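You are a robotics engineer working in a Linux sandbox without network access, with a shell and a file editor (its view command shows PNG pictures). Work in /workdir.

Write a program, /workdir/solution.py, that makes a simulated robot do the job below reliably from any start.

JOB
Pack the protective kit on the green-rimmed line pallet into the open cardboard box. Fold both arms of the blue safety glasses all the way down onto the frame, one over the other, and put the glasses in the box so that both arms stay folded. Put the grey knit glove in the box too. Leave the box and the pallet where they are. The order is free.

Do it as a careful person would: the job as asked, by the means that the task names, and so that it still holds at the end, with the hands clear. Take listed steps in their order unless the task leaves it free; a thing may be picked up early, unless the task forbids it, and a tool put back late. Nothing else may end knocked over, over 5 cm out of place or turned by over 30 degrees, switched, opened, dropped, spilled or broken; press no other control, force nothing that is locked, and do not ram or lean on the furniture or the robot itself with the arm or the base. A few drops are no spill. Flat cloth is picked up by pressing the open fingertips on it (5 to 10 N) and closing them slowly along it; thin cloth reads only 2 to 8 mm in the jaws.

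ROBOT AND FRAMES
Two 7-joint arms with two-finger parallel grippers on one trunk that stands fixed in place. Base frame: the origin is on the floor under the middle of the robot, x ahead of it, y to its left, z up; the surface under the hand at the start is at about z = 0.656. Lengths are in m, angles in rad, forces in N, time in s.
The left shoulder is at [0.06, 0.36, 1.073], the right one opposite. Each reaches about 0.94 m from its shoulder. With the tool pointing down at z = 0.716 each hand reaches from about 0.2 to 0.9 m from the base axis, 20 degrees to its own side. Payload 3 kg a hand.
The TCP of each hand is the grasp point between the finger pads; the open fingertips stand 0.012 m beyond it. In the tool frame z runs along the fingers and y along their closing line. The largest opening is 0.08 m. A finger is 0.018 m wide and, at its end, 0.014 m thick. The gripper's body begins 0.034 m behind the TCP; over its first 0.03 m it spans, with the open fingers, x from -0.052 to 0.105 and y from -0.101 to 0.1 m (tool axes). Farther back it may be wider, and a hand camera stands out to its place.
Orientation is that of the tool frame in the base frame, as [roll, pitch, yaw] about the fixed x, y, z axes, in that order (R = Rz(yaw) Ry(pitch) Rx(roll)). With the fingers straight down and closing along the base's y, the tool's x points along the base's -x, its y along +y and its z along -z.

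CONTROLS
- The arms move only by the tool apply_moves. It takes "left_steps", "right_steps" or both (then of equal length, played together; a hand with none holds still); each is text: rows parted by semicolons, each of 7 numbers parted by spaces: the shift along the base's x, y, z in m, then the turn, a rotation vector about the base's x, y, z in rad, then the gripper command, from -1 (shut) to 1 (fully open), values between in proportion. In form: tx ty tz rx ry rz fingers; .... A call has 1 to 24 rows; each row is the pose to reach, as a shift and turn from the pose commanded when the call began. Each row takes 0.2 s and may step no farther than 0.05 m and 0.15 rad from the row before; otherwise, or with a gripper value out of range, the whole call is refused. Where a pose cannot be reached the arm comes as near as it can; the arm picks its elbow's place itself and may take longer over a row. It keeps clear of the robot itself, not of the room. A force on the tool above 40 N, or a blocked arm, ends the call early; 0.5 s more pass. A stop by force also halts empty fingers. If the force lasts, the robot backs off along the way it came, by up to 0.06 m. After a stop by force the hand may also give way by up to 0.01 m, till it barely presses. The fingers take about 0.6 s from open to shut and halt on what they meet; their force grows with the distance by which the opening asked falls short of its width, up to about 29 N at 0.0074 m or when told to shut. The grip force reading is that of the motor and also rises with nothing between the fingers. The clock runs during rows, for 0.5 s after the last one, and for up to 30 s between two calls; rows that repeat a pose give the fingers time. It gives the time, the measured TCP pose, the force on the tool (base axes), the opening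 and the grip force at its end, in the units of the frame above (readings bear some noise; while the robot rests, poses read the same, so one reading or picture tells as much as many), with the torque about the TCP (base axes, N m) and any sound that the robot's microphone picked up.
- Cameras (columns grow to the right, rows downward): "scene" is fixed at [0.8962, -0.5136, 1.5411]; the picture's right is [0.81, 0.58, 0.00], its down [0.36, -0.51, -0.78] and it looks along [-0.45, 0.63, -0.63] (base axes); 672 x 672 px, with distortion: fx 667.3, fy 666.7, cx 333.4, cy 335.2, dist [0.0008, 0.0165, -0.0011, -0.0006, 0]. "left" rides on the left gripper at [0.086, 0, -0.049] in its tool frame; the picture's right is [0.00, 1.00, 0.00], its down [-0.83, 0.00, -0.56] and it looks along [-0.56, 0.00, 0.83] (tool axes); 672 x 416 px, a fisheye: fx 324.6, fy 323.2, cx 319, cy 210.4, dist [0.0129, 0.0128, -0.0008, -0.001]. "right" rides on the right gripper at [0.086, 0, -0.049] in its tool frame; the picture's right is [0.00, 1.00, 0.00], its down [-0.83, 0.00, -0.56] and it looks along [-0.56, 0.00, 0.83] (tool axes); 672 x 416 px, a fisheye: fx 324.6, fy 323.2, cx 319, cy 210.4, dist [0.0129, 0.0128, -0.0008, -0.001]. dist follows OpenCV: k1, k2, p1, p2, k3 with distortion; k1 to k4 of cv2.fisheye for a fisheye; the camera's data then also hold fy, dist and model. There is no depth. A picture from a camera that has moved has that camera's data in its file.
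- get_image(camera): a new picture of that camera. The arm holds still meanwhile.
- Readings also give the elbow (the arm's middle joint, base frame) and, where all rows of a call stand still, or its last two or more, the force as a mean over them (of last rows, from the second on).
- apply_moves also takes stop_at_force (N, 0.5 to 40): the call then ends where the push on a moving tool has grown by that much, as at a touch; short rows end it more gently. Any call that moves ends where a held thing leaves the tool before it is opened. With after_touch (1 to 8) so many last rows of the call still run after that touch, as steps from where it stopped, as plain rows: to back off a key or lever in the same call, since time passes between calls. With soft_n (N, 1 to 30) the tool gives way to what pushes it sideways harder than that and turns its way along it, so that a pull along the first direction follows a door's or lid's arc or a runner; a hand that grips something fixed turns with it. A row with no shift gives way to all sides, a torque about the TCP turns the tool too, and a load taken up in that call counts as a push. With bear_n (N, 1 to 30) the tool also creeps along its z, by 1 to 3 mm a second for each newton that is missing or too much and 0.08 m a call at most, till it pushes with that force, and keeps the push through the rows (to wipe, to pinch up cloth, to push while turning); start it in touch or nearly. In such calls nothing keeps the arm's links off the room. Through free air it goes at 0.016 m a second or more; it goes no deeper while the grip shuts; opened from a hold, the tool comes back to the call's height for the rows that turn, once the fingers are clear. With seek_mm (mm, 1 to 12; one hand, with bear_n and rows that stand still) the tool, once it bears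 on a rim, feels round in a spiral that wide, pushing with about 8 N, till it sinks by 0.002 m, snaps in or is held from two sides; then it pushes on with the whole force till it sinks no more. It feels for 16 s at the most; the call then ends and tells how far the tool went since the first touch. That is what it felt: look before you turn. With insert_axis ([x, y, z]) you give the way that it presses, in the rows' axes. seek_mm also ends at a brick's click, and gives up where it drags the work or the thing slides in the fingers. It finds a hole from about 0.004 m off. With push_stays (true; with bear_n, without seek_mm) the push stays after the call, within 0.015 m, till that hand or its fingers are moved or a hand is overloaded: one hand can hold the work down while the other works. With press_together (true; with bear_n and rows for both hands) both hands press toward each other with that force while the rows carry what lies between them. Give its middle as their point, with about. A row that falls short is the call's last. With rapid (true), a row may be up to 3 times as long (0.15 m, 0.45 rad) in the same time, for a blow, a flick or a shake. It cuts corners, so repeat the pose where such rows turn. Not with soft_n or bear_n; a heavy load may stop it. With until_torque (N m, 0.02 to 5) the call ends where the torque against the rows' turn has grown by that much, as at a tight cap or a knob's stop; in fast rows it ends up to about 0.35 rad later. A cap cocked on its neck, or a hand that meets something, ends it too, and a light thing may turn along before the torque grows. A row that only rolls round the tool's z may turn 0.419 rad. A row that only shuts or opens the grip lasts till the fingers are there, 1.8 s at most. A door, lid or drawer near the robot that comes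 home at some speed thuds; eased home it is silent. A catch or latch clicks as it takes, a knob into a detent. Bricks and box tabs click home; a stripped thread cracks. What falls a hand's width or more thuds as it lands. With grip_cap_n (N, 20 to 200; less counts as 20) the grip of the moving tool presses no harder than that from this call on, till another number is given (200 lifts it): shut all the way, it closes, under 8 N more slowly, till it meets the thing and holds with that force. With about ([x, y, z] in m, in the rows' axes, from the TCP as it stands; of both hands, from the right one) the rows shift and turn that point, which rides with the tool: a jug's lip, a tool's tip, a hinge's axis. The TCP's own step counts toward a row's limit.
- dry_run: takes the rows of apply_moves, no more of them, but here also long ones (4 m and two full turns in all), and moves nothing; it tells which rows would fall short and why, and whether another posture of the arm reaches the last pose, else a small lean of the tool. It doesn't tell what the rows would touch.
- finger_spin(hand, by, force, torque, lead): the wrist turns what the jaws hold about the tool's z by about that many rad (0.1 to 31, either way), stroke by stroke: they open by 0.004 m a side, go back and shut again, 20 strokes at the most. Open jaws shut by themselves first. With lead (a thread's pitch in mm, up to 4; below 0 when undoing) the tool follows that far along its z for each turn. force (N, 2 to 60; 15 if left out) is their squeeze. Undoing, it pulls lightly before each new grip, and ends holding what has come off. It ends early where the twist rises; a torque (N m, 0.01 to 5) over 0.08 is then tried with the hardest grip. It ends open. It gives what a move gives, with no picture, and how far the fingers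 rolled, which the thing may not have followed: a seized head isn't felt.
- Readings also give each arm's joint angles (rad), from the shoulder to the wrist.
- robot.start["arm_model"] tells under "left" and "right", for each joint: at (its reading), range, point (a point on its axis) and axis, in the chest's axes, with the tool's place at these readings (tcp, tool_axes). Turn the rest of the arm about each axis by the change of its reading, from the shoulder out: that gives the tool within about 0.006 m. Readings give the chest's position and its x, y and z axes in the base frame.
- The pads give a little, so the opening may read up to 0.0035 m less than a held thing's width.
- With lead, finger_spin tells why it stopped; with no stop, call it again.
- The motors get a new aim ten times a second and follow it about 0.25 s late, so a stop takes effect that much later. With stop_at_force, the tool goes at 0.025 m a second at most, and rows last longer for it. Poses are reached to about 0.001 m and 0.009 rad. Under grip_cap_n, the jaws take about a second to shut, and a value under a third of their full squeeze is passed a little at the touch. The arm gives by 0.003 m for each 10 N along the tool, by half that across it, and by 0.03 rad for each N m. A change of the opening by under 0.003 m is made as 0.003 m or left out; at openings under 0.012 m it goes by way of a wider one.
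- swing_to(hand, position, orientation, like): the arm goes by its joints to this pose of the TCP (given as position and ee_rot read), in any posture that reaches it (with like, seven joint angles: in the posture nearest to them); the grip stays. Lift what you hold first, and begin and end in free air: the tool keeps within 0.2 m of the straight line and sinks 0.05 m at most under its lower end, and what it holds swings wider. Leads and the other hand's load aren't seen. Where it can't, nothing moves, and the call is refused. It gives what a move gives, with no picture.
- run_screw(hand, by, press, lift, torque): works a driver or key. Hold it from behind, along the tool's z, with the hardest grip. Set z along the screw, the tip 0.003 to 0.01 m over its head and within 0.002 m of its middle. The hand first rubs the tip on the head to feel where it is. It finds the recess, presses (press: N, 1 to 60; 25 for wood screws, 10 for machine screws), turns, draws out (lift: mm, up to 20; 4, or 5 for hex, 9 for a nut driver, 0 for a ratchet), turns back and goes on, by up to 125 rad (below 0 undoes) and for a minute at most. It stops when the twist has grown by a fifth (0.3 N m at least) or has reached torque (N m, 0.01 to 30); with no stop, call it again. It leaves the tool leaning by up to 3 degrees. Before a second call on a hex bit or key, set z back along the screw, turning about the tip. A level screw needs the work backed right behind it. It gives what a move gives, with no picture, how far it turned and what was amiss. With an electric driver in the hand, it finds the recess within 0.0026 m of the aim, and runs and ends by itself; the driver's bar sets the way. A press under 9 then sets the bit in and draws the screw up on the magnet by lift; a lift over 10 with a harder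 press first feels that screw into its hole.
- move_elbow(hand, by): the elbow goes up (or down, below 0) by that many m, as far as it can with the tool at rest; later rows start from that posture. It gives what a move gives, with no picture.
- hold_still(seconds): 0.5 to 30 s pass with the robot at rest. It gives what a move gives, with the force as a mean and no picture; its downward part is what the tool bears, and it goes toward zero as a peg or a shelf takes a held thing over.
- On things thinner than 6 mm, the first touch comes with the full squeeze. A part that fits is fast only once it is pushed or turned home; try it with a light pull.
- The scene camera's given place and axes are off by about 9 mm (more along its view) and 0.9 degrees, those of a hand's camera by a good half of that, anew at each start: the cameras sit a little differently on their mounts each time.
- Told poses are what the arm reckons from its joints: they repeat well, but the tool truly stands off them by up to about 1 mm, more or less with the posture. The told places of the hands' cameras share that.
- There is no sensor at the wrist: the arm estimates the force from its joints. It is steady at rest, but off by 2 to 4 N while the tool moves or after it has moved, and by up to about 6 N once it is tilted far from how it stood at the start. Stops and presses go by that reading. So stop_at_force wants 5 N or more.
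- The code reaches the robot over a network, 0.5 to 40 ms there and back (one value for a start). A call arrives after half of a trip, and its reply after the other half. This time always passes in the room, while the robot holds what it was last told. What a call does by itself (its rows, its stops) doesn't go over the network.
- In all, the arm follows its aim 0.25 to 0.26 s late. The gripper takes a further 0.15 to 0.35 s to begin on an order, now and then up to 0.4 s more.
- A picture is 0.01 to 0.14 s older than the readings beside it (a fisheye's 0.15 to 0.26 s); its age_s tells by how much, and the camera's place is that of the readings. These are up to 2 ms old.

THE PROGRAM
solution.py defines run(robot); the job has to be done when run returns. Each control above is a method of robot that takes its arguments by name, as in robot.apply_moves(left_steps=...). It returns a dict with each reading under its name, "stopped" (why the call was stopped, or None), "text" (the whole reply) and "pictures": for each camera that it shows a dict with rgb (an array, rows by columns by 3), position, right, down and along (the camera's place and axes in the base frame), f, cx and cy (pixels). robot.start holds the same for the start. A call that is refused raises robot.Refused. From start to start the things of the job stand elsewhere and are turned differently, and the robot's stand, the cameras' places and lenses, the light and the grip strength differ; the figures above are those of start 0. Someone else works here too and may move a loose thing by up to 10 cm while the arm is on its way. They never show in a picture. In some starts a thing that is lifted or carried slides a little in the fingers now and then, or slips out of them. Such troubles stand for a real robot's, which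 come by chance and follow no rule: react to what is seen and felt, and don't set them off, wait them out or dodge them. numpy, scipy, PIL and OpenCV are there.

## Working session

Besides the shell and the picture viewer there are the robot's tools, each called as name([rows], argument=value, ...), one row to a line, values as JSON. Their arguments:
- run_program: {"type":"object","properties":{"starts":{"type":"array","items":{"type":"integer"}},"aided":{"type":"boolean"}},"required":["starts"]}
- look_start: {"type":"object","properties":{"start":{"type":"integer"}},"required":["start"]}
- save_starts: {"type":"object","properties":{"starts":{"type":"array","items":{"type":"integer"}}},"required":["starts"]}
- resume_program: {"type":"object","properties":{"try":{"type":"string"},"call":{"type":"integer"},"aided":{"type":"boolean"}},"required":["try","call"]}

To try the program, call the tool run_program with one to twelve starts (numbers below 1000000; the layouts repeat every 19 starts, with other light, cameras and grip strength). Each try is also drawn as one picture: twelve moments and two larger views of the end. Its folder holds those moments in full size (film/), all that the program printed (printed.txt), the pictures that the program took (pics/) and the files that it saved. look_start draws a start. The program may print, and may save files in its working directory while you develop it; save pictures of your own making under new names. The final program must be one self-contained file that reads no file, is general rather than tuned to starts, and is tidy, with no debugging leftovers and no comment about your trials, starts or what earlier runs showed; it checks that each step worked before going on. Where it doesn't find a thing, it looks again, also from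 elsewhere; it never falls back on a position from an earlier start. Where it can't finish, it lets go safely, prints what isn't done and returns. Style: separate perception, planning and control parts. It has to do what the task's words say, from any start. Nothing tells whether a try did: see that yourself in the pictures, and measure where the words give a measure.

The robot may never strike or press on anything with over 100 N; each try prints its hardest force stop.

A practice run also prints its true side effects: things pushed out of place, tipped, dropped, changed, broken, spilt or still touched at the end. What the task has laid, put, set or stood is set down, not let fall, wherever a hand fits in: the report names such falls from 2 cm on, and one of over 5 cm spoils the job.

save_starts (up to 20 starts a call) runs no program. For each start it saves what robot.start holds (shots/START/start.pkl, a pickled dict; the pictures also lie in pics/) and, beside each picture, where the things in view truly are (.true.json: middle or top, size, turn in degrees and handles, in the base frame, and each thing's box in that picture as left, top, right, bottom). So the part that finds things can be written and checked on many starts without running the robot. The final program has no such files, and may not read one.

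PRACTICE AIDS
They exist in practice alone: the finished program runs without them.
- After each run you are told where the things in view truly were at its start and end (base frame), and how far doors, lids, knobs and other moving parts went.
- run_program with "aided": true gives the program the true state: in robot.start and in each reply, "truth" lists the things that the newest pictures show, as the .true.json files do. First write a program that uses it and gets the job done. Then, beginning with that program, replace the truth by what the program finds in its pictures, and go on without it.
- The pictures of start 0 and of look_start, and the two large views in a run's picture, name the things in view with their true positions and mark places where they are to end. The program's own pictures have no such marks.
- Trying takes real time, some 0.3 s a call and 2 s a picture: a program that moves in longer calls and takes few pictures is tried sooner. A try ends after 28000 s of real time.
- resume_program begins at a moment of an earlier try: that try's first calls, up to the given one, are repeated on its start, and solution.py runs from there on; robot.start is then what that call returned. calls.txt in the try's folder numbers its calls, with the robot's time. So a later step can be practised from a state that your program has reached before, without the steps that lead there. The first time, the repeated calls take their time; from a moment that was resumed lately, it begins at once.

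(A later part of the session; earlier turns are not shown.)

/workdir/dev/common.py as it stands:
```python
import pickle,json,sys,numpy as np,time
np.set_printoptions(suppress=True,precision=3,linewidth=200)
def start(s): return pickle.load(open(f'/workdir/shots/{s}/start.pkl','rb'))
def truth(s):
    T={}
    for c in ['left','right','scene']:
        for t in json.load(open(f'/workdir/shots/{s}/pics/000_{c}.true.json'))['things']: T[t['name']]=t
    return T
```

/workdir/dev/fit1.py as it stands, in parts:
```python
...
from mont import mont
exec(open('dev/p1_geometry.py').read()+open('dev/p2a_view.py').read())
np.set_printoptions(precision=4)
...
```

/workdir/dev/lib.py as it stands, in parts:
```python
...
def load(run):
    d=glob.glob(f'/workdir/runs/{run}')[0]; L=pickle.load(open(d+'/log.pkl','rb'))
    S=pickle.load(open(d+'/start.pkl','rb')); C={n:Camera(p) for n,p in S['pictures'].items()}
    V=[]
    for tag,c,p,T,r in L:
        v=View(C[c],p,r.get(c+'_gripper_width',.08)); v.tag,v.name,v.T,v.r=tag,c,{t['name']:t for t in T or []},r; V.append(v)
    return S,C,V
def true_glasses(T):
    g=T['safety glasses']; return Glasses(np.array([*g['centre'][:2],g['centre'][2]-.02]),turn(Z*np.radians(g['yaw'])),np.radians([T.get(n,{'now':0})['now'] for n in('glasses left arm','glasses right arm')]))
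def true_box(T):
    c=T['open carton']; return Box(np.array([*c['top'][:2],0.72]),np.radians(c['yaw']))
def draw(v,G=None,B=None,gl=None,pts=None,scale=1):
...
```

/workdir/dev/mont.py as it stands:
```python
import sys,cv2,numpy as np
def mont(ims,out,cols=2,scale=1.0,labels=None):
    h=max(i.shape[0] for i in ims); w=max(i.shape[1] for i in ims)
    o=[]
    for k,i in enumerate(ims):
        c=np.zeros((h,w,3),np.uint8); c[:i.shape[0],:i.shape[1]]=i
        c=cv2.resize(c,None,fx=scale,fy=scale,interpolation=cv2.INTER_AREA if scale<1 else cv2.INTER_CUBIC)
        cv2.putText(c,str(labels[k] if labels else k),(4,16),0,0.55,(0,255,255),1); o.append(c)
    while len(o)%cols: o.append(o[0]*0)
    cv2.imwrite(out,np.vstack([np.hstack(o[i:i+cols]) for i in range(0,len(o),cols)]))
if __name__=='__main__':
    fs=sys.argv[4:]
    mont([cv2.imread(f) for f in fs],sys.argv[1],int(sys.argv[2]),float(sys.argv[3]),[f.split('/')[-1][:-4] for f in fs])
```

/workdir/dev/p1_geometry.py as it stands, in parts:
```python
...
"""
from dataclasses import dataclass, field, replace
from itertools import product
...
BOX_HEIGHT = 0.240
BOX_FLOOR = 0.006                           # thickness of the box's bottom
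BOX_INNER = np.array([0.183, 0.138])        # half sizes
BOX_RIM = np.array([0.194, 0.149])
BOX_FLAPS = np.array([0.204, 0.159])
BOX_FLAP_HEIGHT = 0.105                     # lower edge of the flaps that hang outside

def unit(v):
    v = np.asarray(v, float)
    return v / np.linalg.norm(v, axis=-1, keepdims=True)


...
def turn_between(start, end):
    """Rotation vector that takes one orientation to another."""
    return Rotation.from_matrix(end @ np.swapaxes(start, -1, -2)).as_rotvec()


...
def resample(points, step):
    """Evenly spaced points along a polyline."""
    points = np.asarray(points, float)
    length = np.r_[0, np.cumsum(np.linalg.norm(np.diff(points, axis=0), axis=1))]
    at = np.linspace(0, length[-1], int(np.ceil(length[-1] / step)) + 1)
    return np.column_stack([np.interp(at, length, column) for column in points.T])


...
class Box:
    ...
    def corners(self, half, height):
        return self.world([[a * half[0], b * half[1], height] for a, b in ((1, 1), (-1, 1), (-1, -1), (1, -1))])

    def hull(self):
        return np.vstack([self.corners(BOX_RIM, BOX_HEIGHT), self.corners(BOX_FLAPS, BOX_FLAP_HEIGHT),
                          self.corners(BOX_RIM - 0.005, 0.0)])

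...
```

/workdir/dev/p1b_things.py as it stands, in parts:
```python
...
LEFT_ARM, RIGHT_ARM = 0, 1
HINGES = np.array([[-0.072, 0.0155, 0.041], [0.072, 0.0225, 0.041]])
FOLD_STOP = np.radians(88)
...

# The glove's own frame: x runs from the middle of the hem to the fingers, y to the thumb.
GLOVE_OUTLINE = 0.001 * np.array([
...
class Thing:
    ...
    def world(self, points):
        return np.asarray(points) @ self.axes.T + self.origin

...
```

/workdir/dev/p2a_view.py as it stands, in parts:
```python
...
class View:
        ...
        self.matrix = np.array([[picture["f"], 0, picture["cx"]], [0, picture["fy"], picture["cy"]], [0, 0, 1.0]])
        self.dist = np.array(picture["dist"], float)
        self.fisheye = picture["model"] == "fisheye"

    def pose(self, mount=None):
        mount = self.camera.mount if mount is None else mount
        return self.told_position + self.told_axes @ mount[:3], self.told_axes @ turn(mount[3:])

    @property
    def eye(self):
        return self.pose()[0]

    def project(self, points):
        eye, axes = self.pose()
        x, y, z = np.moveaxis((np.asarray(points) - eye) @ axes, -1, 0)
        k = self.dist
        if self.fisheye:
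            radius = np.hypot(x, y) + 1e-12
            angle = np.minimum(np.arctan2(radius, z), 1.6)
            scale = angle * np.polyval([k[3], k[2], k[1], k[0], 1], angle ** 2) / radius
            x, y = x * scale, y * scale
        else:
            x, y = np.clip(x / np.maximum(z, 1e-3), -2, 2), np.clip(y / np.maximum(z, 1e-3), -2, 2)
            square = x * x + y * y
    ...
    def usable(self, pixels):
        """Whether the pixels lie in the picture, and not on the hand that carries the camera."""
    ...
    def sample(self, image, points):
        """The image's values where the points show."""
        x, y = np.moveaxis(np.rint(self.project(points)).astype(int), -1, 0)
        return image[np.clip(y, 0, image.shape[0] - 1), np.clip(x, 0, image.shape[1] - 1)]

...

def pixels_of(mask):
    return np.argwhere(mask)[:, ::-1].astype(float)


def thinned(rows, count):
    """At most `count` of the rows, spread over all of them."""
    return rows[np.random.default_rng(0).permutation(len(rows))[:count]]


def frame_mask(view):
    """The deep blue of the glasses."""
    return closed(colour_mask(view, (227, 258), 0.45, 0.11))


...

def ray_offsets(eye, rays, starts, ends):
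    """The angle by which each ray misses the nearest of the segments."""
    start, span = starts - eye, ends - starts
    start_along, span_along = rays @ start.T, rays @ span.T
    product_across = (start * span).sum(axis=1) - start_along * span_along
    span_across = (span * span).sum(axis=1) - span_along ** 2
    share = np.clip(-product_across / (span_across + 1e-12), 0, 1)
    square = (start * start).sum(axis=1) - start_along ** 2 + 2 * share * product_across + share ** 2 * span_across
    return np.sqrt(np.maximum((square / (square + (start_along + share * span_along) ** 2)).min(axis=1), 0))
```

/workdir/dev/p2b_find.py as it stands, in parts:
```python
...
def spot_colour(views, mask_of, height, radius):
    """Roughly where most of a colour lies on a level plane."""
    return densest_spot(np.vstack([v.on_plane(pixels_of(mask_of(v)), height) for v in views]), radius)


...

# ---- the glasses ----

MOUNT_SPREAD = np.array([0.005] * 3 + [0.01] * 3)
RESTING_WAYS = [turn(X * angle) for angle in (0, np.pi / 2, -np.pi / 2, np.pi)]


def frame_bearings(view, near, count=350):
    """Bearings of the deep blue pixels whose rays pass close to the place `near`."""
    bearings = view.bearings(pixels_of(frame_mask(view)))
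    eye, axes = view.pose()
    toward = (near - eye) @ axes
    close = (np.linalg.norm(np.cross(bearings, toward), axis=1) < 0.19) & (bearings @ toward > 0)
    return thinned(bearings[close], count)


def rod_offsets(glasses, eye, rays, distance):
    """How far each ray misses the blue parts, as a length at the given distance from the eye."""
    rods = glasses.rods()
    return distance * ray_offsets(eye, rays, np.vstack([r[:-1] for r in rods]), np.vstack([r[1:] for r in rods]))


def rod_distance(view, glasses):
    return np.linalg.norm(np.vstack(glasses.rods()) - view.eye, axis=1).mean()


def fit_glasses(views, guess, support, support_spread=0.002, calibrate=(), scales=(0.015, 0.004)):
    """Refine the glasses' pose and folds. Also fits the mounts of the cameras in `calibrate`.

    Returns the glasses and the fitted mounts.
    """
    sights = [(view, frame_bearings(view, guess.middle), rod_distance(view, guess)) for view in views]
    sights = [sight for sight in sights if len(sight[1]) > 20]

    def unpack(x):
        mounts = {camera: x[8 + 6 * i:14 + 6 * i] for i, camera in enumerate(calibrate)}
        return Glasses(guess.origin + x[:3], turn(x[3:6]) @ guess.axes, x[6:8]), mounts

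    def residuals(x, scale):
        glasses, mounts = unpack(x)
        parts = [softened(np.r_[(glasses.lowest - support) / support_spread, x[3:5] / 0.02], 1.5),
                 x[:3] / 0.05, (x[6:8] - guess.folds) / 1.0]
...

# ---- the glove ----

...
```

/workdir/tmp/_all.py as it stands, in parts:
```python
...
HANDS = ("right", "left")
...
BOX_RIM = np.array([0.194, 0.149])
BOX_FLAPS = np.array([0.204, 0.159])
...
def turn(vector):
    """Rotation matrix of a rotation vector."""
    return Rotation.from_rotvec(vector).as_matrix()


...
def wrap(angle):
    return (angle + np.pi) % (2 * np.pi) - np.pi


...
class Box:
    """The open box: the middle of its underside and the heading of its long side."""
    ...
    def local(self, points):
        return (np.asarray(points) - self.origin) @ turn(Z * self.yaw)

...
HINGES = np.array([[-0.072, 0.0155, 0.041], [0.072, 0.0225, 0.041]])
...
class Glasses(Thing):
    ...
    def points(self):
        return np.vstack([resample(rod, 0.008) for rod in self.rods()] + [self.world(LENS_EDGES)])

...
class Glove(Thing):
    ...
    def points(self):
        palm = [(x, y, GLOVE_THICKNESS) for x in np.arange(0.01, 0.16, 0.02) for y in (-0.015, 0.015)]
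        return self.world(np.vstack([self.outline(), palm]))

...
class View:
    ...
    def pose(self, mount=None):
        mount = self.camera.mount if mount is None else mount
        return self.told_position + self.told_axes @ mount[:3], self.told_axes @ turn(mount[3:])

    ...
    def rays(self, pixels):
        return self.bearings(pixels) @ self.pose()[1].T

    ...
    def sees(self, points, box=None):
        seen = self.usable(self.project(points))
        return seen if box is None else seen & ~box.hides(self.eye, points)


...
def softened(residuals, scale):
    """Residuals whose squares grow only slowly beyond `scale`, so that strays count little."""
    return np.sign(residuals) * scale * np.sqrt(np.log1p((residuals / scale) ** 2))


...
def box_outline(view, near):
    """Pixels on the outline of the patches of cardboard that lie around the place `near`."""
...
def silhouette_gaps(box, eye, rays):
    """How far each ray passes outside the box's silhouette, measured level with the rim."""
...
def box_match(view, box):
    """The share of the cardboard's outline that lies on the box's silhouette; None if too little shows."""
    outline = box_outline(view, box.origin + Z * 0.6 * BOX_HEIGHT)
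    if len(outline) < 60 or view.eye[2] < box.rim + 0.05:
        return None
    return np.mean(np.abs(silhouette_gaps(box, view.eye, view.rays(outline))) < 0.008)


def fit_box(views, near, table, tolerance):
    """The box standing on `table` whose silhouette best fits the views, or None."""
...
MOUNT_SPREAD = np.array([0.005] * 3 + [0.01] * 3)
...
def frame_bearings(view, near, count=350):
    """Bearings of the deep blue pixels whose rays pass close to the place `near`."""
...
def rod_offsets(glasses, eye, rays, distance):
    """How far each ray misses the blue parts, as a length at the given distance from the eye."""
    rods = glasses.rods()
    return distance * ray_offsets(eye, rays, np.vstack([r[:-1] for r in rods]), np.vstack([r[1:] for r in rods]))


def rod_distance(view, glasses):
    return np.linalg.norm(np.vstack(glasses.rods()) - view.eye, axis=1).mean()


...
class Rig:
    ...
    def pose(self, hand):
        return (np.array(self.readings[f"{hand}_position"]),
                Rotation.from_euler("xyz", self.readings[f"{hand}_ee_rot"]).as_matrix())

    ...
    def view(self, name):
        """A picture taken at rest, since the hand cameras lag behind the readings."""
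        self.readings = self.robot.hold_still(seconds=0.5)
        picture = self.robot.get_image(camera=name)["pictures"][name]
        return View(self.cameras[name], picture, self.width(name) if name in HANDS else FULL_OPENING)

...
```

View /workdir/tmp/x.png

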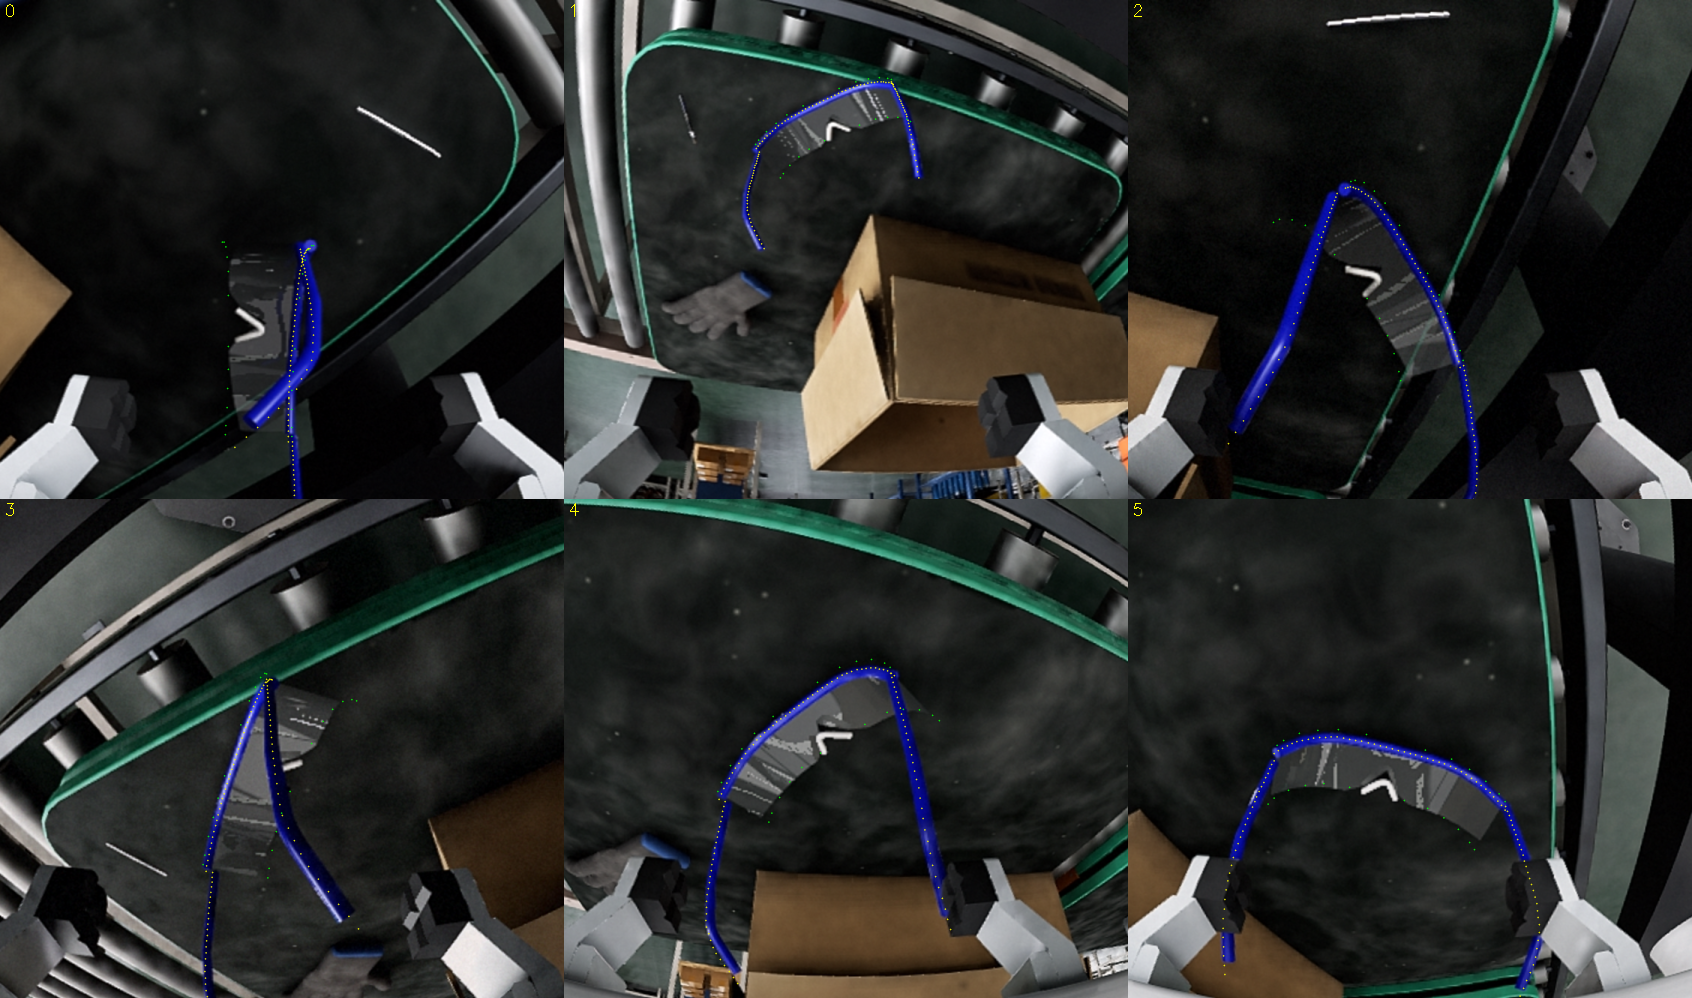

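```bash
cd /workdir && cat > dev/fit2.py <<'E'
import lib
from lib import *
runs=['008_start7','008_start18','008_start14','007_start5','007_start3','007_start11']
D=[]
for r in runs:
    S,C,V=load(r); T={t['name']:t for t in S['truth']}; G0=true_glasses(T)
    for h in HANDS:
        vs=[(v,frame_bearings(v,G0.middle,300),rod_distance(v,G0)) for v in V if v.name==h and v.tag=='cal' and v.sees(G0.points()).mean()>.6]
        D.append((r,h,G0,vs,T,[v for v in V if v.name==h and v.tag=='box']))
HB0=np.array([[.013,.02,.0035],[.033,.02,.007],[.048,.02,.0135],[.06,.02,.0235],[.067,.02,.0345],[.0695,.02,.041]])
AS0=np.array([[0,.002,0],[.045,.002,0],[.085,.003,-.002],[.112,.009,-.022]])
def shape(x):
    hb=HB0.copy(); hb[:4,2]+=x[:4]; hb[:,1]+=x[4]; hb[-1,0]+=x[5]; hb[-2,0]+=x[6]
    lib.BROW=np.vstack([hb[::-1]*[-1,1,1],hb]); a=AS0.copy(); a[:,1:]+=x[7:15].reshape(4,2); a[2,0]+=x[15]; lib.ARM_SHAPE=a
    lib.HINGES[:,1]=[.0155+x[16],.0225+x[17]]; return hb,a
N=18
def res(x):
    shape(x); out=[x[:N]/0.005]
    for i,(r,h,G0,vs,T,_) in enumerate(D):
        m=x[N+6*i:N+6*i+6]; k=N+6*len(D)+3*(i//2); e=x[k:k+3]
        G=Glasses(G0.origin+[e[0],e[1],0],turn(Z*e[2])@G0.axes,G0.folds)
        out+=[m/MOUNT_SPREAD,e/[.0007,.0007,.007]]
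        for v,b,d in vs:
            eye,ax=v.pose(m); o=rod_offsets(G,eye,b@ax.T,d); out.append(softened(o,.004)*4000/np.sqrt(len(o)))
    return np.concatenate(out)
x=np.zeros(N+6*len(D)+3*len(D)//2); sc=np.r_[[.002]*N,np.tile(MOUNT_SPREAD,len(D)),np.tile([.001,.001,.01],len(D)//2)]
f=least_squares(res,x,x_scale=sc,max_nfev=40); x=f.x; print(f.cost)
hb,a=shape(x); print((hb*1000).round(1)); print((a*1000).round(1)); print(lib.HINGES*1000)
for i,d in enumerate(D): print(d[0],d[1],len(d[3]),(x[N+6*i:N+6*i+6]*1000).round(1))
pickle.dump({(d[0],d[1]):x[N+6*i:N+6*i+6] for i,d in enumerate(D)},open('tmp/mounts.pkl','wb'))
ims=[]
for i in (0,1,2):
    r,h,G0,vs,T,_=D[i]
    for v,b,d in sorted(vs,key=lambda s:s[2])[:2]:
        v.camera.mount=x[N+6*i:N+6*i+6]; ims.append(draw(v,G0,scale=2)[:, 200:1140])
mont(ims,'tmp/x.png',3,.6)
E
time python dev/fit2.py
```

```text
2422.710955150847
[[13.  21.7  5.6]
 [33.  21.7  5.1]
 [48.  21.7 12.8]
 [60.  21.7 16.5]
 [62.6 21.7 34.5]
 [90.1 21.7 41. ]]
[[  0.    0.9   0.4]
 [ 45.   -2.3   0.8]
 [ 89.8  -0.4  -2.7]
 [112.    6.5 -22.9]]
[[-72.     14.578  41.   ]
 [ 72.     23.01   41.   ]]
008_start7 right 6 [-4.9 -2.6  0.2 -4.8  4.7  4.5]
008_start7 left 8 [ 2.1  1.   6.5 -7.2  4.  -6.4]
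008_start18 right 9 [  4.4   0.5 -15.8   9.4   1.4  -1.6]
008_start18 left 8 [-6.3  5.8 -0.1 -0.3 -1.2  2.3]
008_start14 right 8 [-5.4 -4.8 -7.8  2.5  5.8 -1. ]
008_start14 left 7 [ 1.5 -6.3 10.1 -2.8 15.8 -4.6]
007_start5 right 4 [ 6.1 -1.   0.7  3.6 10.6  1.8]
007_start5 left 4 [ 2.3 -0.1 12.3 -5.6  4.7  6.5]
007_start3 right 4 [  1.7  -3.7  10.6 -13.6  10.5  -9. ]
007_start3 left 4 [ 2.9 -3.   7.2 -4.5 -3.9 -0.2]
007_start11 right 4 [-5.3 -4.2  0.6 -8.7 -1.2 -8.4]
007_start11 left 4 [-5.  -2.9 -1.8 -2.7  1.2 -4.4]
real	0m43.477s
user	0m52.297s
sys	0m0.660s
```

```bash
cd /workdir && python - <<'E'
p='dev/p2a_view.py'; s=open(p).read()
i=s.index('def ray_offsets')
s=s[:i]+'''def ray_offsets(eye, rays, starts, ends, radius):
    """The angle by which each ray misses the nearest of some straight rods; negative within one."""
    start, span = starts - eye, ends - starts
    start_along, span_along = rays @ start.T, rays @ span.T
    product_across = (start * span).sum(axis=1) - start_along * span_along
    span_across = (span * span).sum(axis=1) - span_along ** 2
    share = np.clip(-product_across / (span_across + 1e-12), 0, 1)
    square = (start * start).sum(axis=1) - start_along ** 2 + 2 * share * product_across + share ** 2 * span_across
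    across = np.sqrt(np.maximum(square, 1e-12))
    return ((across - radius) / np.hypot(across, start_along + share * span_along)).min(axis=1)
'''
s=s.replace('''def pixels_of(mask):''','''def edge_of(mask):
    return mask & (cv2.erode(mask.astype(np.uint8), cv2.getStructuringElement(cv2.MORPH_CROSS, (3, 3))) == 0)


def pixels_of(mask):''')
open(p,'w').write(s)
p='dev/p2b_find.py'; s=open(p).read()
s=s.replace('''def rod_offsets(glasses, eye, rays, distance):
    """How far each ray misses the blue parts, as a length at the given distance from the eye."""
    rods = glasses.rods()
    return distance * ray_offsets(eye, rays, np.vstack([r[:-1] for r in rods]), np.vstack([r[1:] for r in rods]))
''','''def rod_offsets(glasses, eye, rays, radius):
    rods = glasses.rods()
    return ray_offsets(eye, rays, np.vstack([r[:-1] for r in rods]), np.vstack([r[1:] for r in rods]), radius)
''')
s=s.replace('''    """Bearings of the deep blue pixels whose rays pass close to the place `near`."""
    bearings = view.bearings(pixels_of(frame_mask(view)))''','''    """Bearings of the outline of the deep blue, where its rays pass close to the place `near`."""
    pixels = pixels_of(edge_of(frame_mask(view)))
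    bearings = view.bearings(pixels[view.usable(pixels)])''')
open(p,'w').write(s)
E
cat > dev/fit2.py <<'E'
import lib
from lib import *
runs=['008_start7','008_start18','008_start14','007_start5','007_start3','007_start11']
D=[]
for r in runs:
    S,C,V=load(r); T={t['name']:t for t in S['truth']}; G0=true_glasses(T)
    for h in HANDS:
        vs=[(v,frame_bearings(v,G0.middle,300),rod_distance(v,G0)) for v in V if v.name==h and v.tag=='cal' and v.sees(G0.points()).mean()>.6]
        D.append((r,h,G0,vs,T,[v for v in V if v.name==h and v.tag=='box']))
HB0=np.array([[.013,.02,.0035],[.033,.02,.007],[.048,.02,.0135],[.06,.02,.0235],[.067,.02,.0345],[.0695,.02,.041]])
AS0=np.array([[0,.002,0],[.045,.002,0],[.085,.003,-.002],[.112,.009,-.022]])
def shape(x):
    hb=HB0.copy(); hb[:4,2]+=x[:4]; hb[:,1]+=x[4]; hb[-1,0]+=x[5]; hb[-2,0]+=x[6]
    lib.BROW=np.vstack([hb[::-1]*[-1,1,1],hb]); a=AS0.copy(); a[:,1:]+=x[7:15].reshape(4,2); a[2,0]+=x[15]; a[3,0]+=x[18]; lib.ARM_SHAPE=a
    lib.HINGES[:,1]=[.0155+x[16],.0225+x[17]]; return hb,a
N=22
def res(x,rad,sc):
    shape(x); out=[x[:N]/0.003]
    R=np.r_[[.003+x[19]]*6,[.003+x[20]]*11]*rad
    for i,(r,h,G0,vs,T,_) in enumerate(D):
        m=x[N+6*i:N+6*i+6]; k=N+6*len(D)+3*(i//2); e=x[k:k+3]
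        G=Glasses(G0.origin+[e[0],e[1],0],turn(Z*e[2])@G0.axes,G0.folds)
        out+=[m/MOUNT_SPREAD,e/[.0007,.0007,.007]]
        for v,b,d in vs:
            eye,ax=v.pose(m); o=d*(rod_offsets(G,eye,b@ax.T,R)+rad*x[21]); out.append(softened(o,sc)*8000/np.sqrt(len(o)))
    return np.concatenate(out)
x=np.zeros(N+6*len(D)+3*len(D)//2); sc=np.r_[[.002]*N,np.tile(MOUNT_SPREAD,len(D)),np.tile([.001,.001,.01],len(D)//2)]
x[N:]=least_squares(lambda y:res(np.r_[x[:N],y],0,.006),x[N:],x_scale=sc[N:],max_nfev=8).x
for s in(.004,.0015):
    f=least_squares(res,x,x_scale=sc,max_nfev=20,args=(1,s)); x=f.x; print(f.cost)
hb,a=shape(x); print((hb*1000).round(1)); print((a*1000).round(1)); print(lib.HINGES*1000,x[19:22]*1000)
for i,d in enumerate(D): print(d[0],d[1],len(d[3]),(x[N+6*i:N+6*i+6]*1000).round(1))
pickle.dump({(d[0],d[1]):x[N+6*i:N+6*i+6] for i,d in enumerate(D)},open('tmp/mounts.pkl','wb'))
ims=[]
for i in (0,1,2):
    r,h,G0,vs,T,_=D[i]
    for v,b,d in sorted(vs,key=lambda s:s[2])[:2]:
        v.camera.mount=x[N+6*i:N+6*i+6]; ims.append(draw(v,G0,scale=2)[:, 200:1140])
mont(ims,'tmp/x.png',3,.6)
E
time python dev/fit2.py
```

```text
1744.4588847427908
1212.3401316319455
[[13.  21.8  5.8]
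 [33.  21.8  6.9]
 [48.  21.8 12.5]
 [60.  21.8 22.5]
 [68.4 21.8 34.5]
 [72.1 21.8 41. ]]
[[  0.    0.1  -0. ]
 [ 45.   -2.2   0.6]
 [ 88.7  -0.6  -3. ]
 [111.6   5.6 -21.3]]
[[-72.     15.081  41.   ]
 [ 72.     23.11   41.   ]] [-0.512 -0.018 -1.743]
008_start7 right 6 [-4.8 -2.8 -0.5 -6.3  3.8  5.5]
008_start7 left 8 [ 2.7  0.7  5.  -9.1  1.5 -1.6]
008_start18 right 9 [  3.9   0.9 -17.1   9.6   2.6  -2.9]
008_start18 left 8 [-6.5  7.2 -0.9  2.  -0.8  0.4]
008_start14 right 8 [-5.4 -4.2 -8.3  2.9  5.6 -3.7]
008_start14 left 7 [ 1.3 -5.4  8.7 -1.6 15.7 -4.8]
007_start5 right 4 [ 6.1 -0.3 -3.1  3.4 11.   0.4]
007_start5 left 4 [ 2.8  1.  10.5 -4.7  3.3 10.4]
007_start3 right 4 [  0.6  -3.5  10.5 -14.8  13.5  -8.8]
007_start3 left 4 [ 1.2 -1.4  6.2 -1.5  0.3  1.8]
007_start11 right 4 [ -5.8  -4.9  -1.8 -12.    0.9 -17.2]
007_start11 left 4 [ -5.9  -2.3  -4.1  -2.1   4.2 -10.2]
real	0m40.306s
user	0m46.486s
sys	0m0.723s
```

```bash
cd /workdir && python - <<'E'
p='dev/p1b_things.py'; s=open(p).read()
a=s.index('HINGES ='); b=s.index('# The glove\'s own frame')
s=s[:a]+'''HINGES = np.array([[-0.072, 0.015, 0.041], [0.072, 0.023, 0.041]])
FOLD_STOP = np.radians(88)
ROD_RADIUS = 0.0027
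HALF_BROW = np.array([[0.013, 0.0218, 0.0056], [0.033, 0.0218, 0.0070], [0.048, 0.0218, 0.0125],
                      [0.060, 0.0218, 0.0225], [0.0684, 0.0218, 0.0345], [0.072, 0.0218, 0.041]])
BROW = np.vstack([HALF_BROW[::-1] * [-1, 1, 1], HALF_BROW])
LENS_EDGES = np.vstack([BROW * [1, 0, 1] + [0, v, -0.0056] for v in (-0.0225, 0.0225)])
# One arm, as (distance from the hinge, bend inward, bend along v).
ARM_SHAPE = np.array([[0.0, 0.0, 0.0], [0.045, -0.0022, 0.0005], [0.0887, -0.0006, -0.003], [0.1116, 0.0056, -0.0213]])

'''+s[b:]
open(p,'w').write(s)
E
cat > dev/fit3.py <<'E'
import lib
from lib import *
M=pickle.load(open('tmp/mounts.pkl','rb')); D=[]
for r in ['008_start7','008_start18','008_start14','007_start5','007_start3','007_start11']:
    S,C,V=load(r); T={t['name']:t for t in S['truth']}; B=true_box(T)
    for h in HANDS: C[h].mount=M[r,h]
    for v in V:
        if v.name in HANDS and v.eye[2]>1.05:
            o=box_outline(v,B.origin+Z*.14)
            if len(o)>40: D.append((r,v,B,v.rays(o)))
    for v in V:
        if v.tag=='box':
            b=fit_box([v],B.origin+[.02,.02,0],.72,.004); print(r,v.name,(B.local(b.origin)*1000).round(1),np.degrees(wrap(2*(b.yaw-B.yaw))/2).round(1),box_match(v,b))
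def res(x):
    lib.BOX_RIM=x[:2]; lib.BOX_FLAPS=x[2:4]; lib.BOX_HEIGHT=x[4]; lib.BOX_FLAP_HEIGHT=x[5]
    return np.concatenate([softened(silhouette_gaps(Box(B.world([x[6],x[7],0]),B.yaw),v.eye,rays),.003) for r,v,B,rays in D])
f=least_squares(res,np.r_[BOX_RIM,BOX_FLAPS,.24,.105,0,0],x_scale=.002); print((f.x*1000).round(1),np.std(f.fun))
E
python dev/fit3.py
```

```text
008_start7 right [-3.9 -2.8  0. ] -1.5 0.8744186046511628
008_start7 right [-2.9 -2.4  0. ] -1.1 0.5903083700440529
008_start7 left [-3.6  3.5  0. ] -0.3 0.8032786885245902
008_start7 left [-3.5 -2.1  0. ] -0.7 0.665158371040724
008_start18 right [ 3.7 -4.2  0. ] 0.0 0.6170212765957447
008_start18 right [5.  5.8 0. ] 0.5 0.6829268292682927
008_start18 left [3.8 5.4 0. ] 0.5 0.5431034482758621
008_start18 left [0.8 1.8 0. ] -1.9 0.680952380952381
008_start14 right [-6.5 -0.1  0. ] 1.0 0.8457943925233645
008_start14 right [-4.8  3.   0. ] 0.8 0.8076923076923077
008_start14 left [1.3 0.1 0. ] 0.9 0.85
008_start14 left [-4.3 -3.1  0. ] 1.3 0.8926829268292683
007_start5 left [-5.4  3.6  0. ] 0.7 0.7443946188340808
007_start5 right [-4.   0.9  0. ] 0.7 0.8300395256916996
007_start3 left [-3.8 -5.1  0. ] -0.3 0.726457399103139
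007_start3 right [-4.8 -6.9  0. ] 0.9 0.7884615384615384
007_start11 left [-4.1 -1.7  0. ] 0.6 0.8425925925925926
007_start11 right [-4.9  2.   0. ] 1.6 0.968609865470852
[189.5 144.  172.  156.3 239.5 126.6  -0.4   0.5] 0.0020731573578497754
```

```bash
cd /workdir && python - <<'E'
p='dev/p1_geometry.py'; s=open(p).read()
s=s.replace("BOX_INNER = np.array([0.183, 0.138]) ","BOX_INNER = np.array([0.181, 0.136]) ").replace("BOX_RIM = np.array([0.194, 0.149])","BOX_RIM = np.array([0.1895, 0.144])")
s=s.replace('''        return np.vstack([self.corners(BOX_RIM, BOX_HEIGHT), self.corners(BOX_FLAPS, BOX_FLAP_HEIGHT),
                          self.corners(BOX_RIM - 0.005, 0.0)])''','''        return np.vstack([self.corners(BOX_RIM, BOX_HEIGHT), self.corners(BOX_RIM - 0.005, 0.0),
                          self.corners((BOX_FLAPS[0], BOX_INNER[1]), BOX_FLAP_HEIGHT),
                          self.corners((BOX_INNER[0], BOX_FLAPS[1]), BOX_FLAP_HEIGHT)])''')
open(p,'w').write(s)
E
python dev/fit3.py
```

```text
008_start7 right [-1.2  0.3  0. ] -0.8 0.9255813953488372
008_start7 right [0.9 1.  0. ] -0.9 0.986784140969163
008_start7 left [-0.6  1.3  0. ] -0.5 0.8647540983606558
008_start7 left [0.1 1.3 0. ] -0.5 1.0
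008_start18 right [-0.9 -0.   0. ] 0.4 1.0
008_start18 right [0.5 1.3 0. ] 0.4 0.9902439024390244
008_start18 left [-1.   1.1  0. ] 0.4 0.9956896551724138
008_start18 left [ 0.1 -0.7  0. ] 0.3 0.9619047619047619
008_start14 right [-2.8 -0.4  0. ] 0.7 0.9766355140186916
008_start14 right [-1.2 -0.2  0. ] 0.7 1.0
008_start14 left [-2.2 -0.8  0. ] 0.4 1.0
008_start14 left [-2.  -0.5  0. ] 0.8 0.9414634146341463
007_start5 left [-0.8  1.1  0. ] 0.3 1.0
007_start5 right [-0.7 -0.8  0. ] 0.1 0.9486166007905138
007_start3 left [ 0.8 -1.4  0. ] 0.5 1.0
007_start3 right [ 0.  -1.6  0. ] 1.0 0.9423076923076923
007_start11 left [-0.5 -2.1  0. ] 0.6 1.0
007_start11 right [-2.9  1.2  0. ] 0.7 1.0
[188.6 143.5 201.3 155.7 240.4 129.4  -0.2   0.4] 0.00202953202087027
```

```bash
cd /workdir && python - <<'E'
p='dev/p1_geometry.py'; s=open(p).read()
s=s.replace("BOX_RIM = np.array([0.1895, 0.144])","BOX_RIM = np.array([0.189, 0.1435])").replace("BOX_FLAP_HEIGHT = 0.105 ","BOX_FLAP_HEIGHT = 0.110 ")
open(p,'w').write(s)
p='dev/p2b_find.py'; s=open(p).read()
a=s.index('# ---- the glasses ----'); b=s.index('# ---- the glove ----')
s=s[:a]+'''# ---- the glasses ----

MOUNT_SPREAD = np.array([0.004, 0.004, 0.008, 0.008, 0.008, 0.008])
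EDGE_BLUR = 0.0017          # the angle by which a colour mask overgrows a thing's edge
RESTING_WAYS = [turn(X * angle) for angle in (0, np.pi / 2, -np.pi / 2, np.pi)]


def frame_bearings(view, near, count=300):
    """Bearings of the outline of the deep blue, where its rays pass close to the place `near`."""
    pixels = pixels_of(edge_of(frame_mask(view)))
    bearings = view.bearings(pixels[view.usable(pixels)])
    eye, axes = view.pose()
    toward = (near - eye) @ axes
    close = (np.linalg.norm(np.cross(bearings, toward), axis=1) < 0.19) & (bearings @ toward > 0)
    return thinned(bearings[close], count)


def rod_offsets(glasses, eye, rays):
    """The angle by which each ray passes outside the outline of the blue parts."""
    rods = glasses.rods()
    starts, ends = np.vstack([rod[:-1] for rod in rods]), np.vstack([rod[1:] for rod in rods])
    return ray_offsets(eye, rays, starts, ends, ROD_RADIUS) - EDGE_BLUR


def rod_distance(view, glasses):
    return np.linalg.norm(np.vstack(glasses.rods()) - view.eye, axis=1).mean()


def fit_glasses(views, guess, support, support_spread=0.001, calibrate=(), scales=(0.015, 0.005, 0.0015)):
    """Refine the pose and folds of glasses that rest at the height `support`.

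    Also fits the mounts of the cameras in `calibrate`. Returns the glasses and those mounts.
    """
    sights = [(view, frame_bearings(view, guess.middle), rod_distance(view, guess)) for view in views]
    sights = [sight for sight in sights if len(sight[1]) > 20]

    def unpack(x):
        mounts = {camera: x[8 + 6 * i:14 + 6 * i] for i, camera in enumerate(calibrate)}
        return Glasses(guess.origin + x[:3], turn(x[3:6]) @ guess.axes, x[6:8]), mounts

    def residuals(x, scale):
        glasses, mounts = unpack(x)
        lying = np.r_[(glasses.lowest - support) / support_spread, np.cross(glasses.axes[2], guess.nearest_way) / 0.02]
        parts = [softened(lying, 3.0), x[:3] / 0.05, (x[6:8] - guess.folds) / 1.0]
        parts += [mount / MOUNT_SPREAD for mount in mounts.values()]
        for view, bearings, distance in sights:
            eye, axes = view.pose(mounts.get(view.camera))
            offsets = distance * rod_offsets(glasses, eye, bearings @ axes.T)
            parts.append(softened(offsets, scale) * 5000 / np.sqrt(len(offsets)))
        return np.concatenate(parts)

    x = np.concatenate([np.zeros(6), np.clip(guess.folds, 0, FOLD_STOP)] + [c.mount for c in calibrate])
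    low, high = np.full(len(x), -np.inf), np.full(len(x), np.inf)
    low[6:8], high[6:8] = -0.04, FOLD_STOP + 0.04
    size = np.r_[[0.005] * 3, [0.05] * 5, np.tile(MOUNT_SPREAD, len(calibrate))]
    for scale in scales:
        x = least_squares(residuals, x, bounds=(low, high), x_scale=size, args=(scale,), max_nfev=25, ftol=1e-4).x
    return unpack(x)


def glasses_match(view, glasses, box, slack=0.002):
    """From 0 to 1: how well the blue in the view and the modelled rods cover each other.

    None if the view shows too little of the place to tell.
    """
    points = np.vstack([resample(rod, 0.004) for rod in glasses.rods()])
    points = points[view.sees(points, box)]
    if len(points) < 25:
        return None
    rays = frame_bearings(view, glasses.middle) @ view.pose()[1].T
    if len(rays) < 10:
        return 0.0
    explained = np.mean(rod_offsets(glasses, view.eye, rays) * rod_distance(view, glasses) < slack)
    to_blue = cv2.distanceTransform((~frame_mask(view)).astype(np.uint8), cv2.DIST_L2, 3)
    pixel = np.linalg.norm(points - view.eye, axis=1) / view.matrix[0, 0]
    return min(explained, np.mean(view.sample(to_blue, points) * pixel <= slack))


def worst_match(views, glasses, box, slack=0.002):
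    matches = [glasses_match(view, glasses, box, slack) for view in views]
    return min((m for m in matches if m is not None), default=0.0)


def guess_glasses(view, near, support, count):
    """The likeliest poses of glasses that rest on `support` around the place `near`."""
    rays = frame_bearings(view, near, 80) @ view.pose()[1].T
    if len(rays) < 20:
        return []
    sight, guesses = rays.mean(axis=0), []
    for way, folds in product(RESTING_WAYS, product((0, FOLD_STOP / 2, FOLD_STOP), repeat=2)):
        shape = Glasses(np.zeros(3), way, np.array(folds))
        points = np.vstack([resample(rod, 0.01) for rod in shape.rods()])
        scored = []
        for yaw in np.arange(24) * np.pi / 12:
            spin = turn(Z * yaw)
            origin = np.array([*view.eye[:2], support - shape.lowest])
            for _ in range(3):
                offsets = points @ spin.T + origin - view.eye
                mean = np.average(unit(offsets), axis=0, weights=1 / np.linalg.norm(offsets, axis=1))
                origin = origin + offsets[:, 2].mean() * (sight / sight[2] - mean / mean[2])
            apart = np.sqrt(np.maximum(2 - 2 * rays @ unit(points @ spin.T + origin - view.eye).T, 0))
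            scored.append((apart.min(axis=0).mean() + apart.min(axis=1).mean(),
                           Glasses(origin, spin @ way, shape.folds)))
        guesses += sorted(scored, key=lambda pair: pair[0])[:2]
    return [glasses for _, glasses in sorted(guesses, key=lambda pair: pair[0])[:count]]


def search_glasses(views, near, support, box, calibrate=()):
    """Find the glasses around `near`, however they lie. Returns them, the fitted mounts and their match."""
    best = None, {}, 0.0
    for guess in [guess for view in views[-2:] for guess in guess_glasses(view, near, support, 6)]:
        glasses, mounts = fit_glasses(views, guess, support, calibrate=calibrate)
        match = worst_match([view.remounted(mounts) for view in views], glasses, box)
        if match > best[2] + 0.01:
            best = glasses, mounts, match
        if match > 0.97 and len(views) > 1:
            break
    return best


'''+s[b:]
open(p,'w').write(s)

p='dev/p1b_things.py'; s=open(p).read()
s=s.replace('''    @property
    def lens_down(self):''','''    @property
    def nearest_way(self):
        """The one of the frame's own six directions that points most nearly up."""
        up = self.axes[2]
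        return np.sign(up) * (np.abs(up) == np.abs(up).max())

    @property
    def lens_down(self):''')
open(p,'w').write(s)

p='dev/p2a_view.py'; s=open(p).read()
s=s.replace('''    @property
    def eye(self):''','''    def remounted(self, mounts):
        """This view as it would be if its camera had the mount given for it in `mounts`."""
        view = copy(self)
        view.camera = copy(self.camera)
        view.camera.mount = mounts.get(self.camera, self.camera.mount)
        return view

    @property
    def eye(self):''')
open(p,'w').write(s)
p='dev/p1_geometry.py'; s=open(p).read()
s=s.replace("from dataclasses import","from copy import copy\nfrom dataclasses import")
open(p,'w').write(s)
E
cat > dev/t_cal.py <<'E'
from lib import *
M0=pickle.load(open('tmp/mounts.pkl','rb'))
for run in sys.argv[1:]:
    S,C,V=load(run); T={t['name']:t for t in S['truth']}; G0=true_glasses(T); B0=true_box(T); ims=[]
    for hand in HANDS:
        al=[v for v in V if v.name==hand and v.tag=='cal']; far=[v for v in al if v.eye[2]>1.04]
        for n in (3,4):
            vs=far[:n]; C[hand].mount[:]=0; t0=time.time()
            near=spot_colour(vs,frame_mask,0.76,0.09)
            G,M,m=search_glasses(vs,near,0.72,B0,(C[hand],)); t1=time.time(); C[hand].mount=M[C[hand]]
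            G2,M2=fit_glasses(vs,G,0.72,0.03,(C[hand],),(0.0015,))
            vb=[v for v in V if v.name==hand and v.tag=='box'][:1]; B=fit_box(vb,B0.origin+[.03,.02,0],0.72,0.004)
            print(run,hand,n,'m%.2f'%m,'err',((G.origin-G0.origin)*1000).round(1),np.degrees(turn_between(G0.axes,G.axes)).round(1),np.degrees(G.folds).round(1),'freez %.1f'%((G2.lowest-.72)*1e3),'dm',((C[hand].mount-M0[run,hand])*1000).round(0),np.array([glasses_match(v,G,B0) for v in al],float).round(2).min(),'box',((B.origin-B0.origin)*1000).round(0)[:2],'%.1f'%(t1-t0))
E
python dev/t_cal.py 007_start5 007_start3 007_start11 008_start7 008_start18 008_start14
```

```text
007_start5 right 3 m0.99 err [-0.3 -0.9  0. ] [ 0.1 -0.1 -0.1] [-0.2  0.1] freez -0.4 dm [ 0.  0. -0.  0. -1.  1.] 0.99 box [1. 1.] 0.7
007_start5 right 4 m0.99 err [-0.5 -0.8 -0.1] [0.1 0.1 0. ] [ 0.  -0.1] freez -1.1 dm [ 0. -0.  0. -0. -0.  1.] 0.99 box [1. 1.] 0.8
007_start5 left 3 m0.99 err [-0.9 -1.6  0. ] [-0.  -0.   0.6] [-0.3 -0.2] freez 0.6 dm [-1.  0. -3. -1.  4. -7.] 0.99 box [ 1. -1.] 2.5
007_start5 left 4 m0.99 err [-0.8 -1.7  0.3] [-0.1  0.1  0.6] [-0.  -0.2] freez 1.8 dm [-1.  0. -2. -0.  3. -8.] 0.99 box [ 1. -1.] 2.0
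007_start3 right 3 m0.99 err [-0.2 -0.5  0.4] [-0.1 -0.1 -0.9] [0.5 0.4] freez 5.4 dm [  3.   2.   2.   6. -10.   9.] 0.99 box [0. 1.] 0.7
007_start3 right 4 m0.99 err [-0.3 -0.1  0.6] [ 0.1 -0.  -0.9] [0.4 0.1] freez 4.5 dm [ 2.  2.  0.  4. -7. 10.] 0.99 box [0. 0.] 0.7
007_start3 left 3 m0.99 err [-1.1 -0.3  0.1] [-0.1 -0.1 -0.2] [ 0.1 -0.5] freez 0.8 dm [-0. -1. -1. -3.  1. -1.] 0.98 box [-1.  0.] 0.7
007_start3 left 4 m0.98 err [-1.2 -0.2  0.1] [ 0.1  0.1 -0.2] [-0.  -0.2] freez 0.4 dm [-1. -0. -1. -1.  2.  0.] 0.98 box [-1.  1.] 1.0
007_start11 right 3 m0.98 err [ 0.5 -0.4  0.4] [ 0.4  0.4 -0.6] [-0.1 -0.2] freez 3.3 dm [ 2.  2.  1.  5. -8. 16.] 0.98 box [ 2. -1.] 1.0
007_start11 right 4 m0.97 err [ 0.6 -0.6  0.1] [ 0.2  0.3 -0.7] [-0.4 -0. ] freez -0.2 dm [ 3.  1. -0.  4. -9. 17.] 0.97 box [ 2. -1.] 0.9
007_start11 left 3 m0.99 err [ 0.2  0.6 -0.2] [ 0.  -0.2 -0.4] [ 0.4 -0.5] freez -2.8 dm [ 2.  1. -1.  2. -7. 10.] 0.99 box [0. 2.] 0.7
007_start11 left 4 m0.99 err [-0.   0.6  0.1] [ 0.  -0.1 -0.4] [ 0.3 -0.4] freez 0.1 dm [ 2.  1. -1.  1. -6. 11.] 0.99 box [0. 2.] 0.8
008_start7 right 3 m1.00 err [ 1.1 -0.8 -0.4] [ 0.1 -0.1 -0.1] [ 0.3 -0.4] freez -2.0 dm [ 1.  2. -1.  5. -1. -6.] 0.89 box [1. 0.] 0.7
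008_start7 right 4 m1.00 err [ 1.1 -0.6 -0.4] [ 0.2 -0.2 -0.1] [ 0.3 -0.3] freez -1.3 dm [ 1.  2. -1.  4. -1. -5.] 0.94 box [1. 1.] 0.7
008_start7 left 3 m0.64 err [ 3.3 -0.3 -0.5] [-0.1 -0.4 -0.4] [ 0.1 -0.8] freez -1.9 dm [-2.  1. -2.  3.  5.  2.] 0.64 box [0. 1.] 6.9
008_start7 left 4 m0.67 err [ 2.5 -0.6 -0. ] [-0.1 -0.4 -0.4] [-0.1 -0.4] freez -0.4 dm [-0.  2. -1.  5.  2.  1.] 0.67 box [1. 1.] 8.9
008_start18 right 3 m1.00 err [-0.1 -0.2  0.1] [-0.1 -0.3  0.5] [-0.2  0.2] freez 0.0 dm [-0. -2. -0. -4.  1. -0.] 0.89 box [ 0. -1.] 0.7
008_start18 right 4 m1.00 err [-0.1 -0.2  0. ] [-0.1 -0.2  0.4] [-0.2  0.1] freez -0.1 dm [ 0. -1.  0. -2. -0.  1.] 1.0 box [ 0. -1.] 0.7
008_start18 left 3 m0.98 err [ 0.3 -0.9 -0.6] [-0.6 -0.2  0.6] [0.  0.4] freez -1.9 dm [ 2. -3.  0. -6. -3. -2.] 0.85 box [-1. -1.] 0.6
008_start18 left 4 m0.99 err [ 0.  -0.9 -0.3] [-0.4 -0.2  0.6] [0.3 0.2] freez -0.7 dm [ 1. -2.  1. -4. -2. -2.] 0.88 box [-1. -1.] 0.8
008_start14 right 3 m0.97 err [ 2.9 -0.1  0.1] [ 0.  -0.3 -0.7] [1.  0.2] freez 0.0 dm [ 2. -0.  3. -1. -7.  4.] 0.45 box [3. 0.] 5.3
008_start14 right 4 m0.97 err [1.6 0.2 0.4] [ 0.2 -0.2 -0.5] [0.5 0.3] freez 0.4 dm [ 0. -1.  2. -1. -1.  4.] 0.83 box [3. 1.] 5.9
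008_start14 left 3 m0.79 err [0.2 0.3 0.3] [ 0.1  0.7 -1. ] [ 0.3 -0.4] freez 0.3 dm [ 3.  2. -1.  4. -6.  8.] 0.79 box [2. 1.] 7.5
008_start14 left 4 m0.79 err [0.2 0.6 0.3] [ 0.1  0.5 -0.9] [ 0.2 -0.2] freez 0.3 dm [ 2.  2.  0.  4. -4.  7.] 0.79 box [2. 1.] 10.6
```

```bash
cd /workdir && cat > dev/t_x.py <<'E'
from lib import *
M0=pickle.load(open('tmp/mounts.pkl','rb')); ims=[]; lab=[]
for run in ['008_start7','008_start14','008_start18']:
    S,C,V=load(run); T={t['name']:t for t in S['truth']}; G0=true_glasses(T); B0=true_box(T)
    for h in HANDS:
        C[h].mount=M0[run,h]; vs=[v for v in V if v.name==h and v.tag=='cal']; G,_=fit_glasses(vs,G0,.72)
        for v in vs:
            m=glasses_match(v,G,B0)
            if m is not None and m<0.93:
                im=draw(v,G); im[edge_of(frame_mask(v))]=(0,0,255); ims.append(im); lab.append('%s %s %.2f'%(run,h,m))
print(lab); mont(ims[:6],'tmp/x.png',2,1.2,lab)
E
python dev/t_x.py
```

```text
['008_start7 left 0.72', '008_start14 left 0.78', '008_start14 left 0.92']
```

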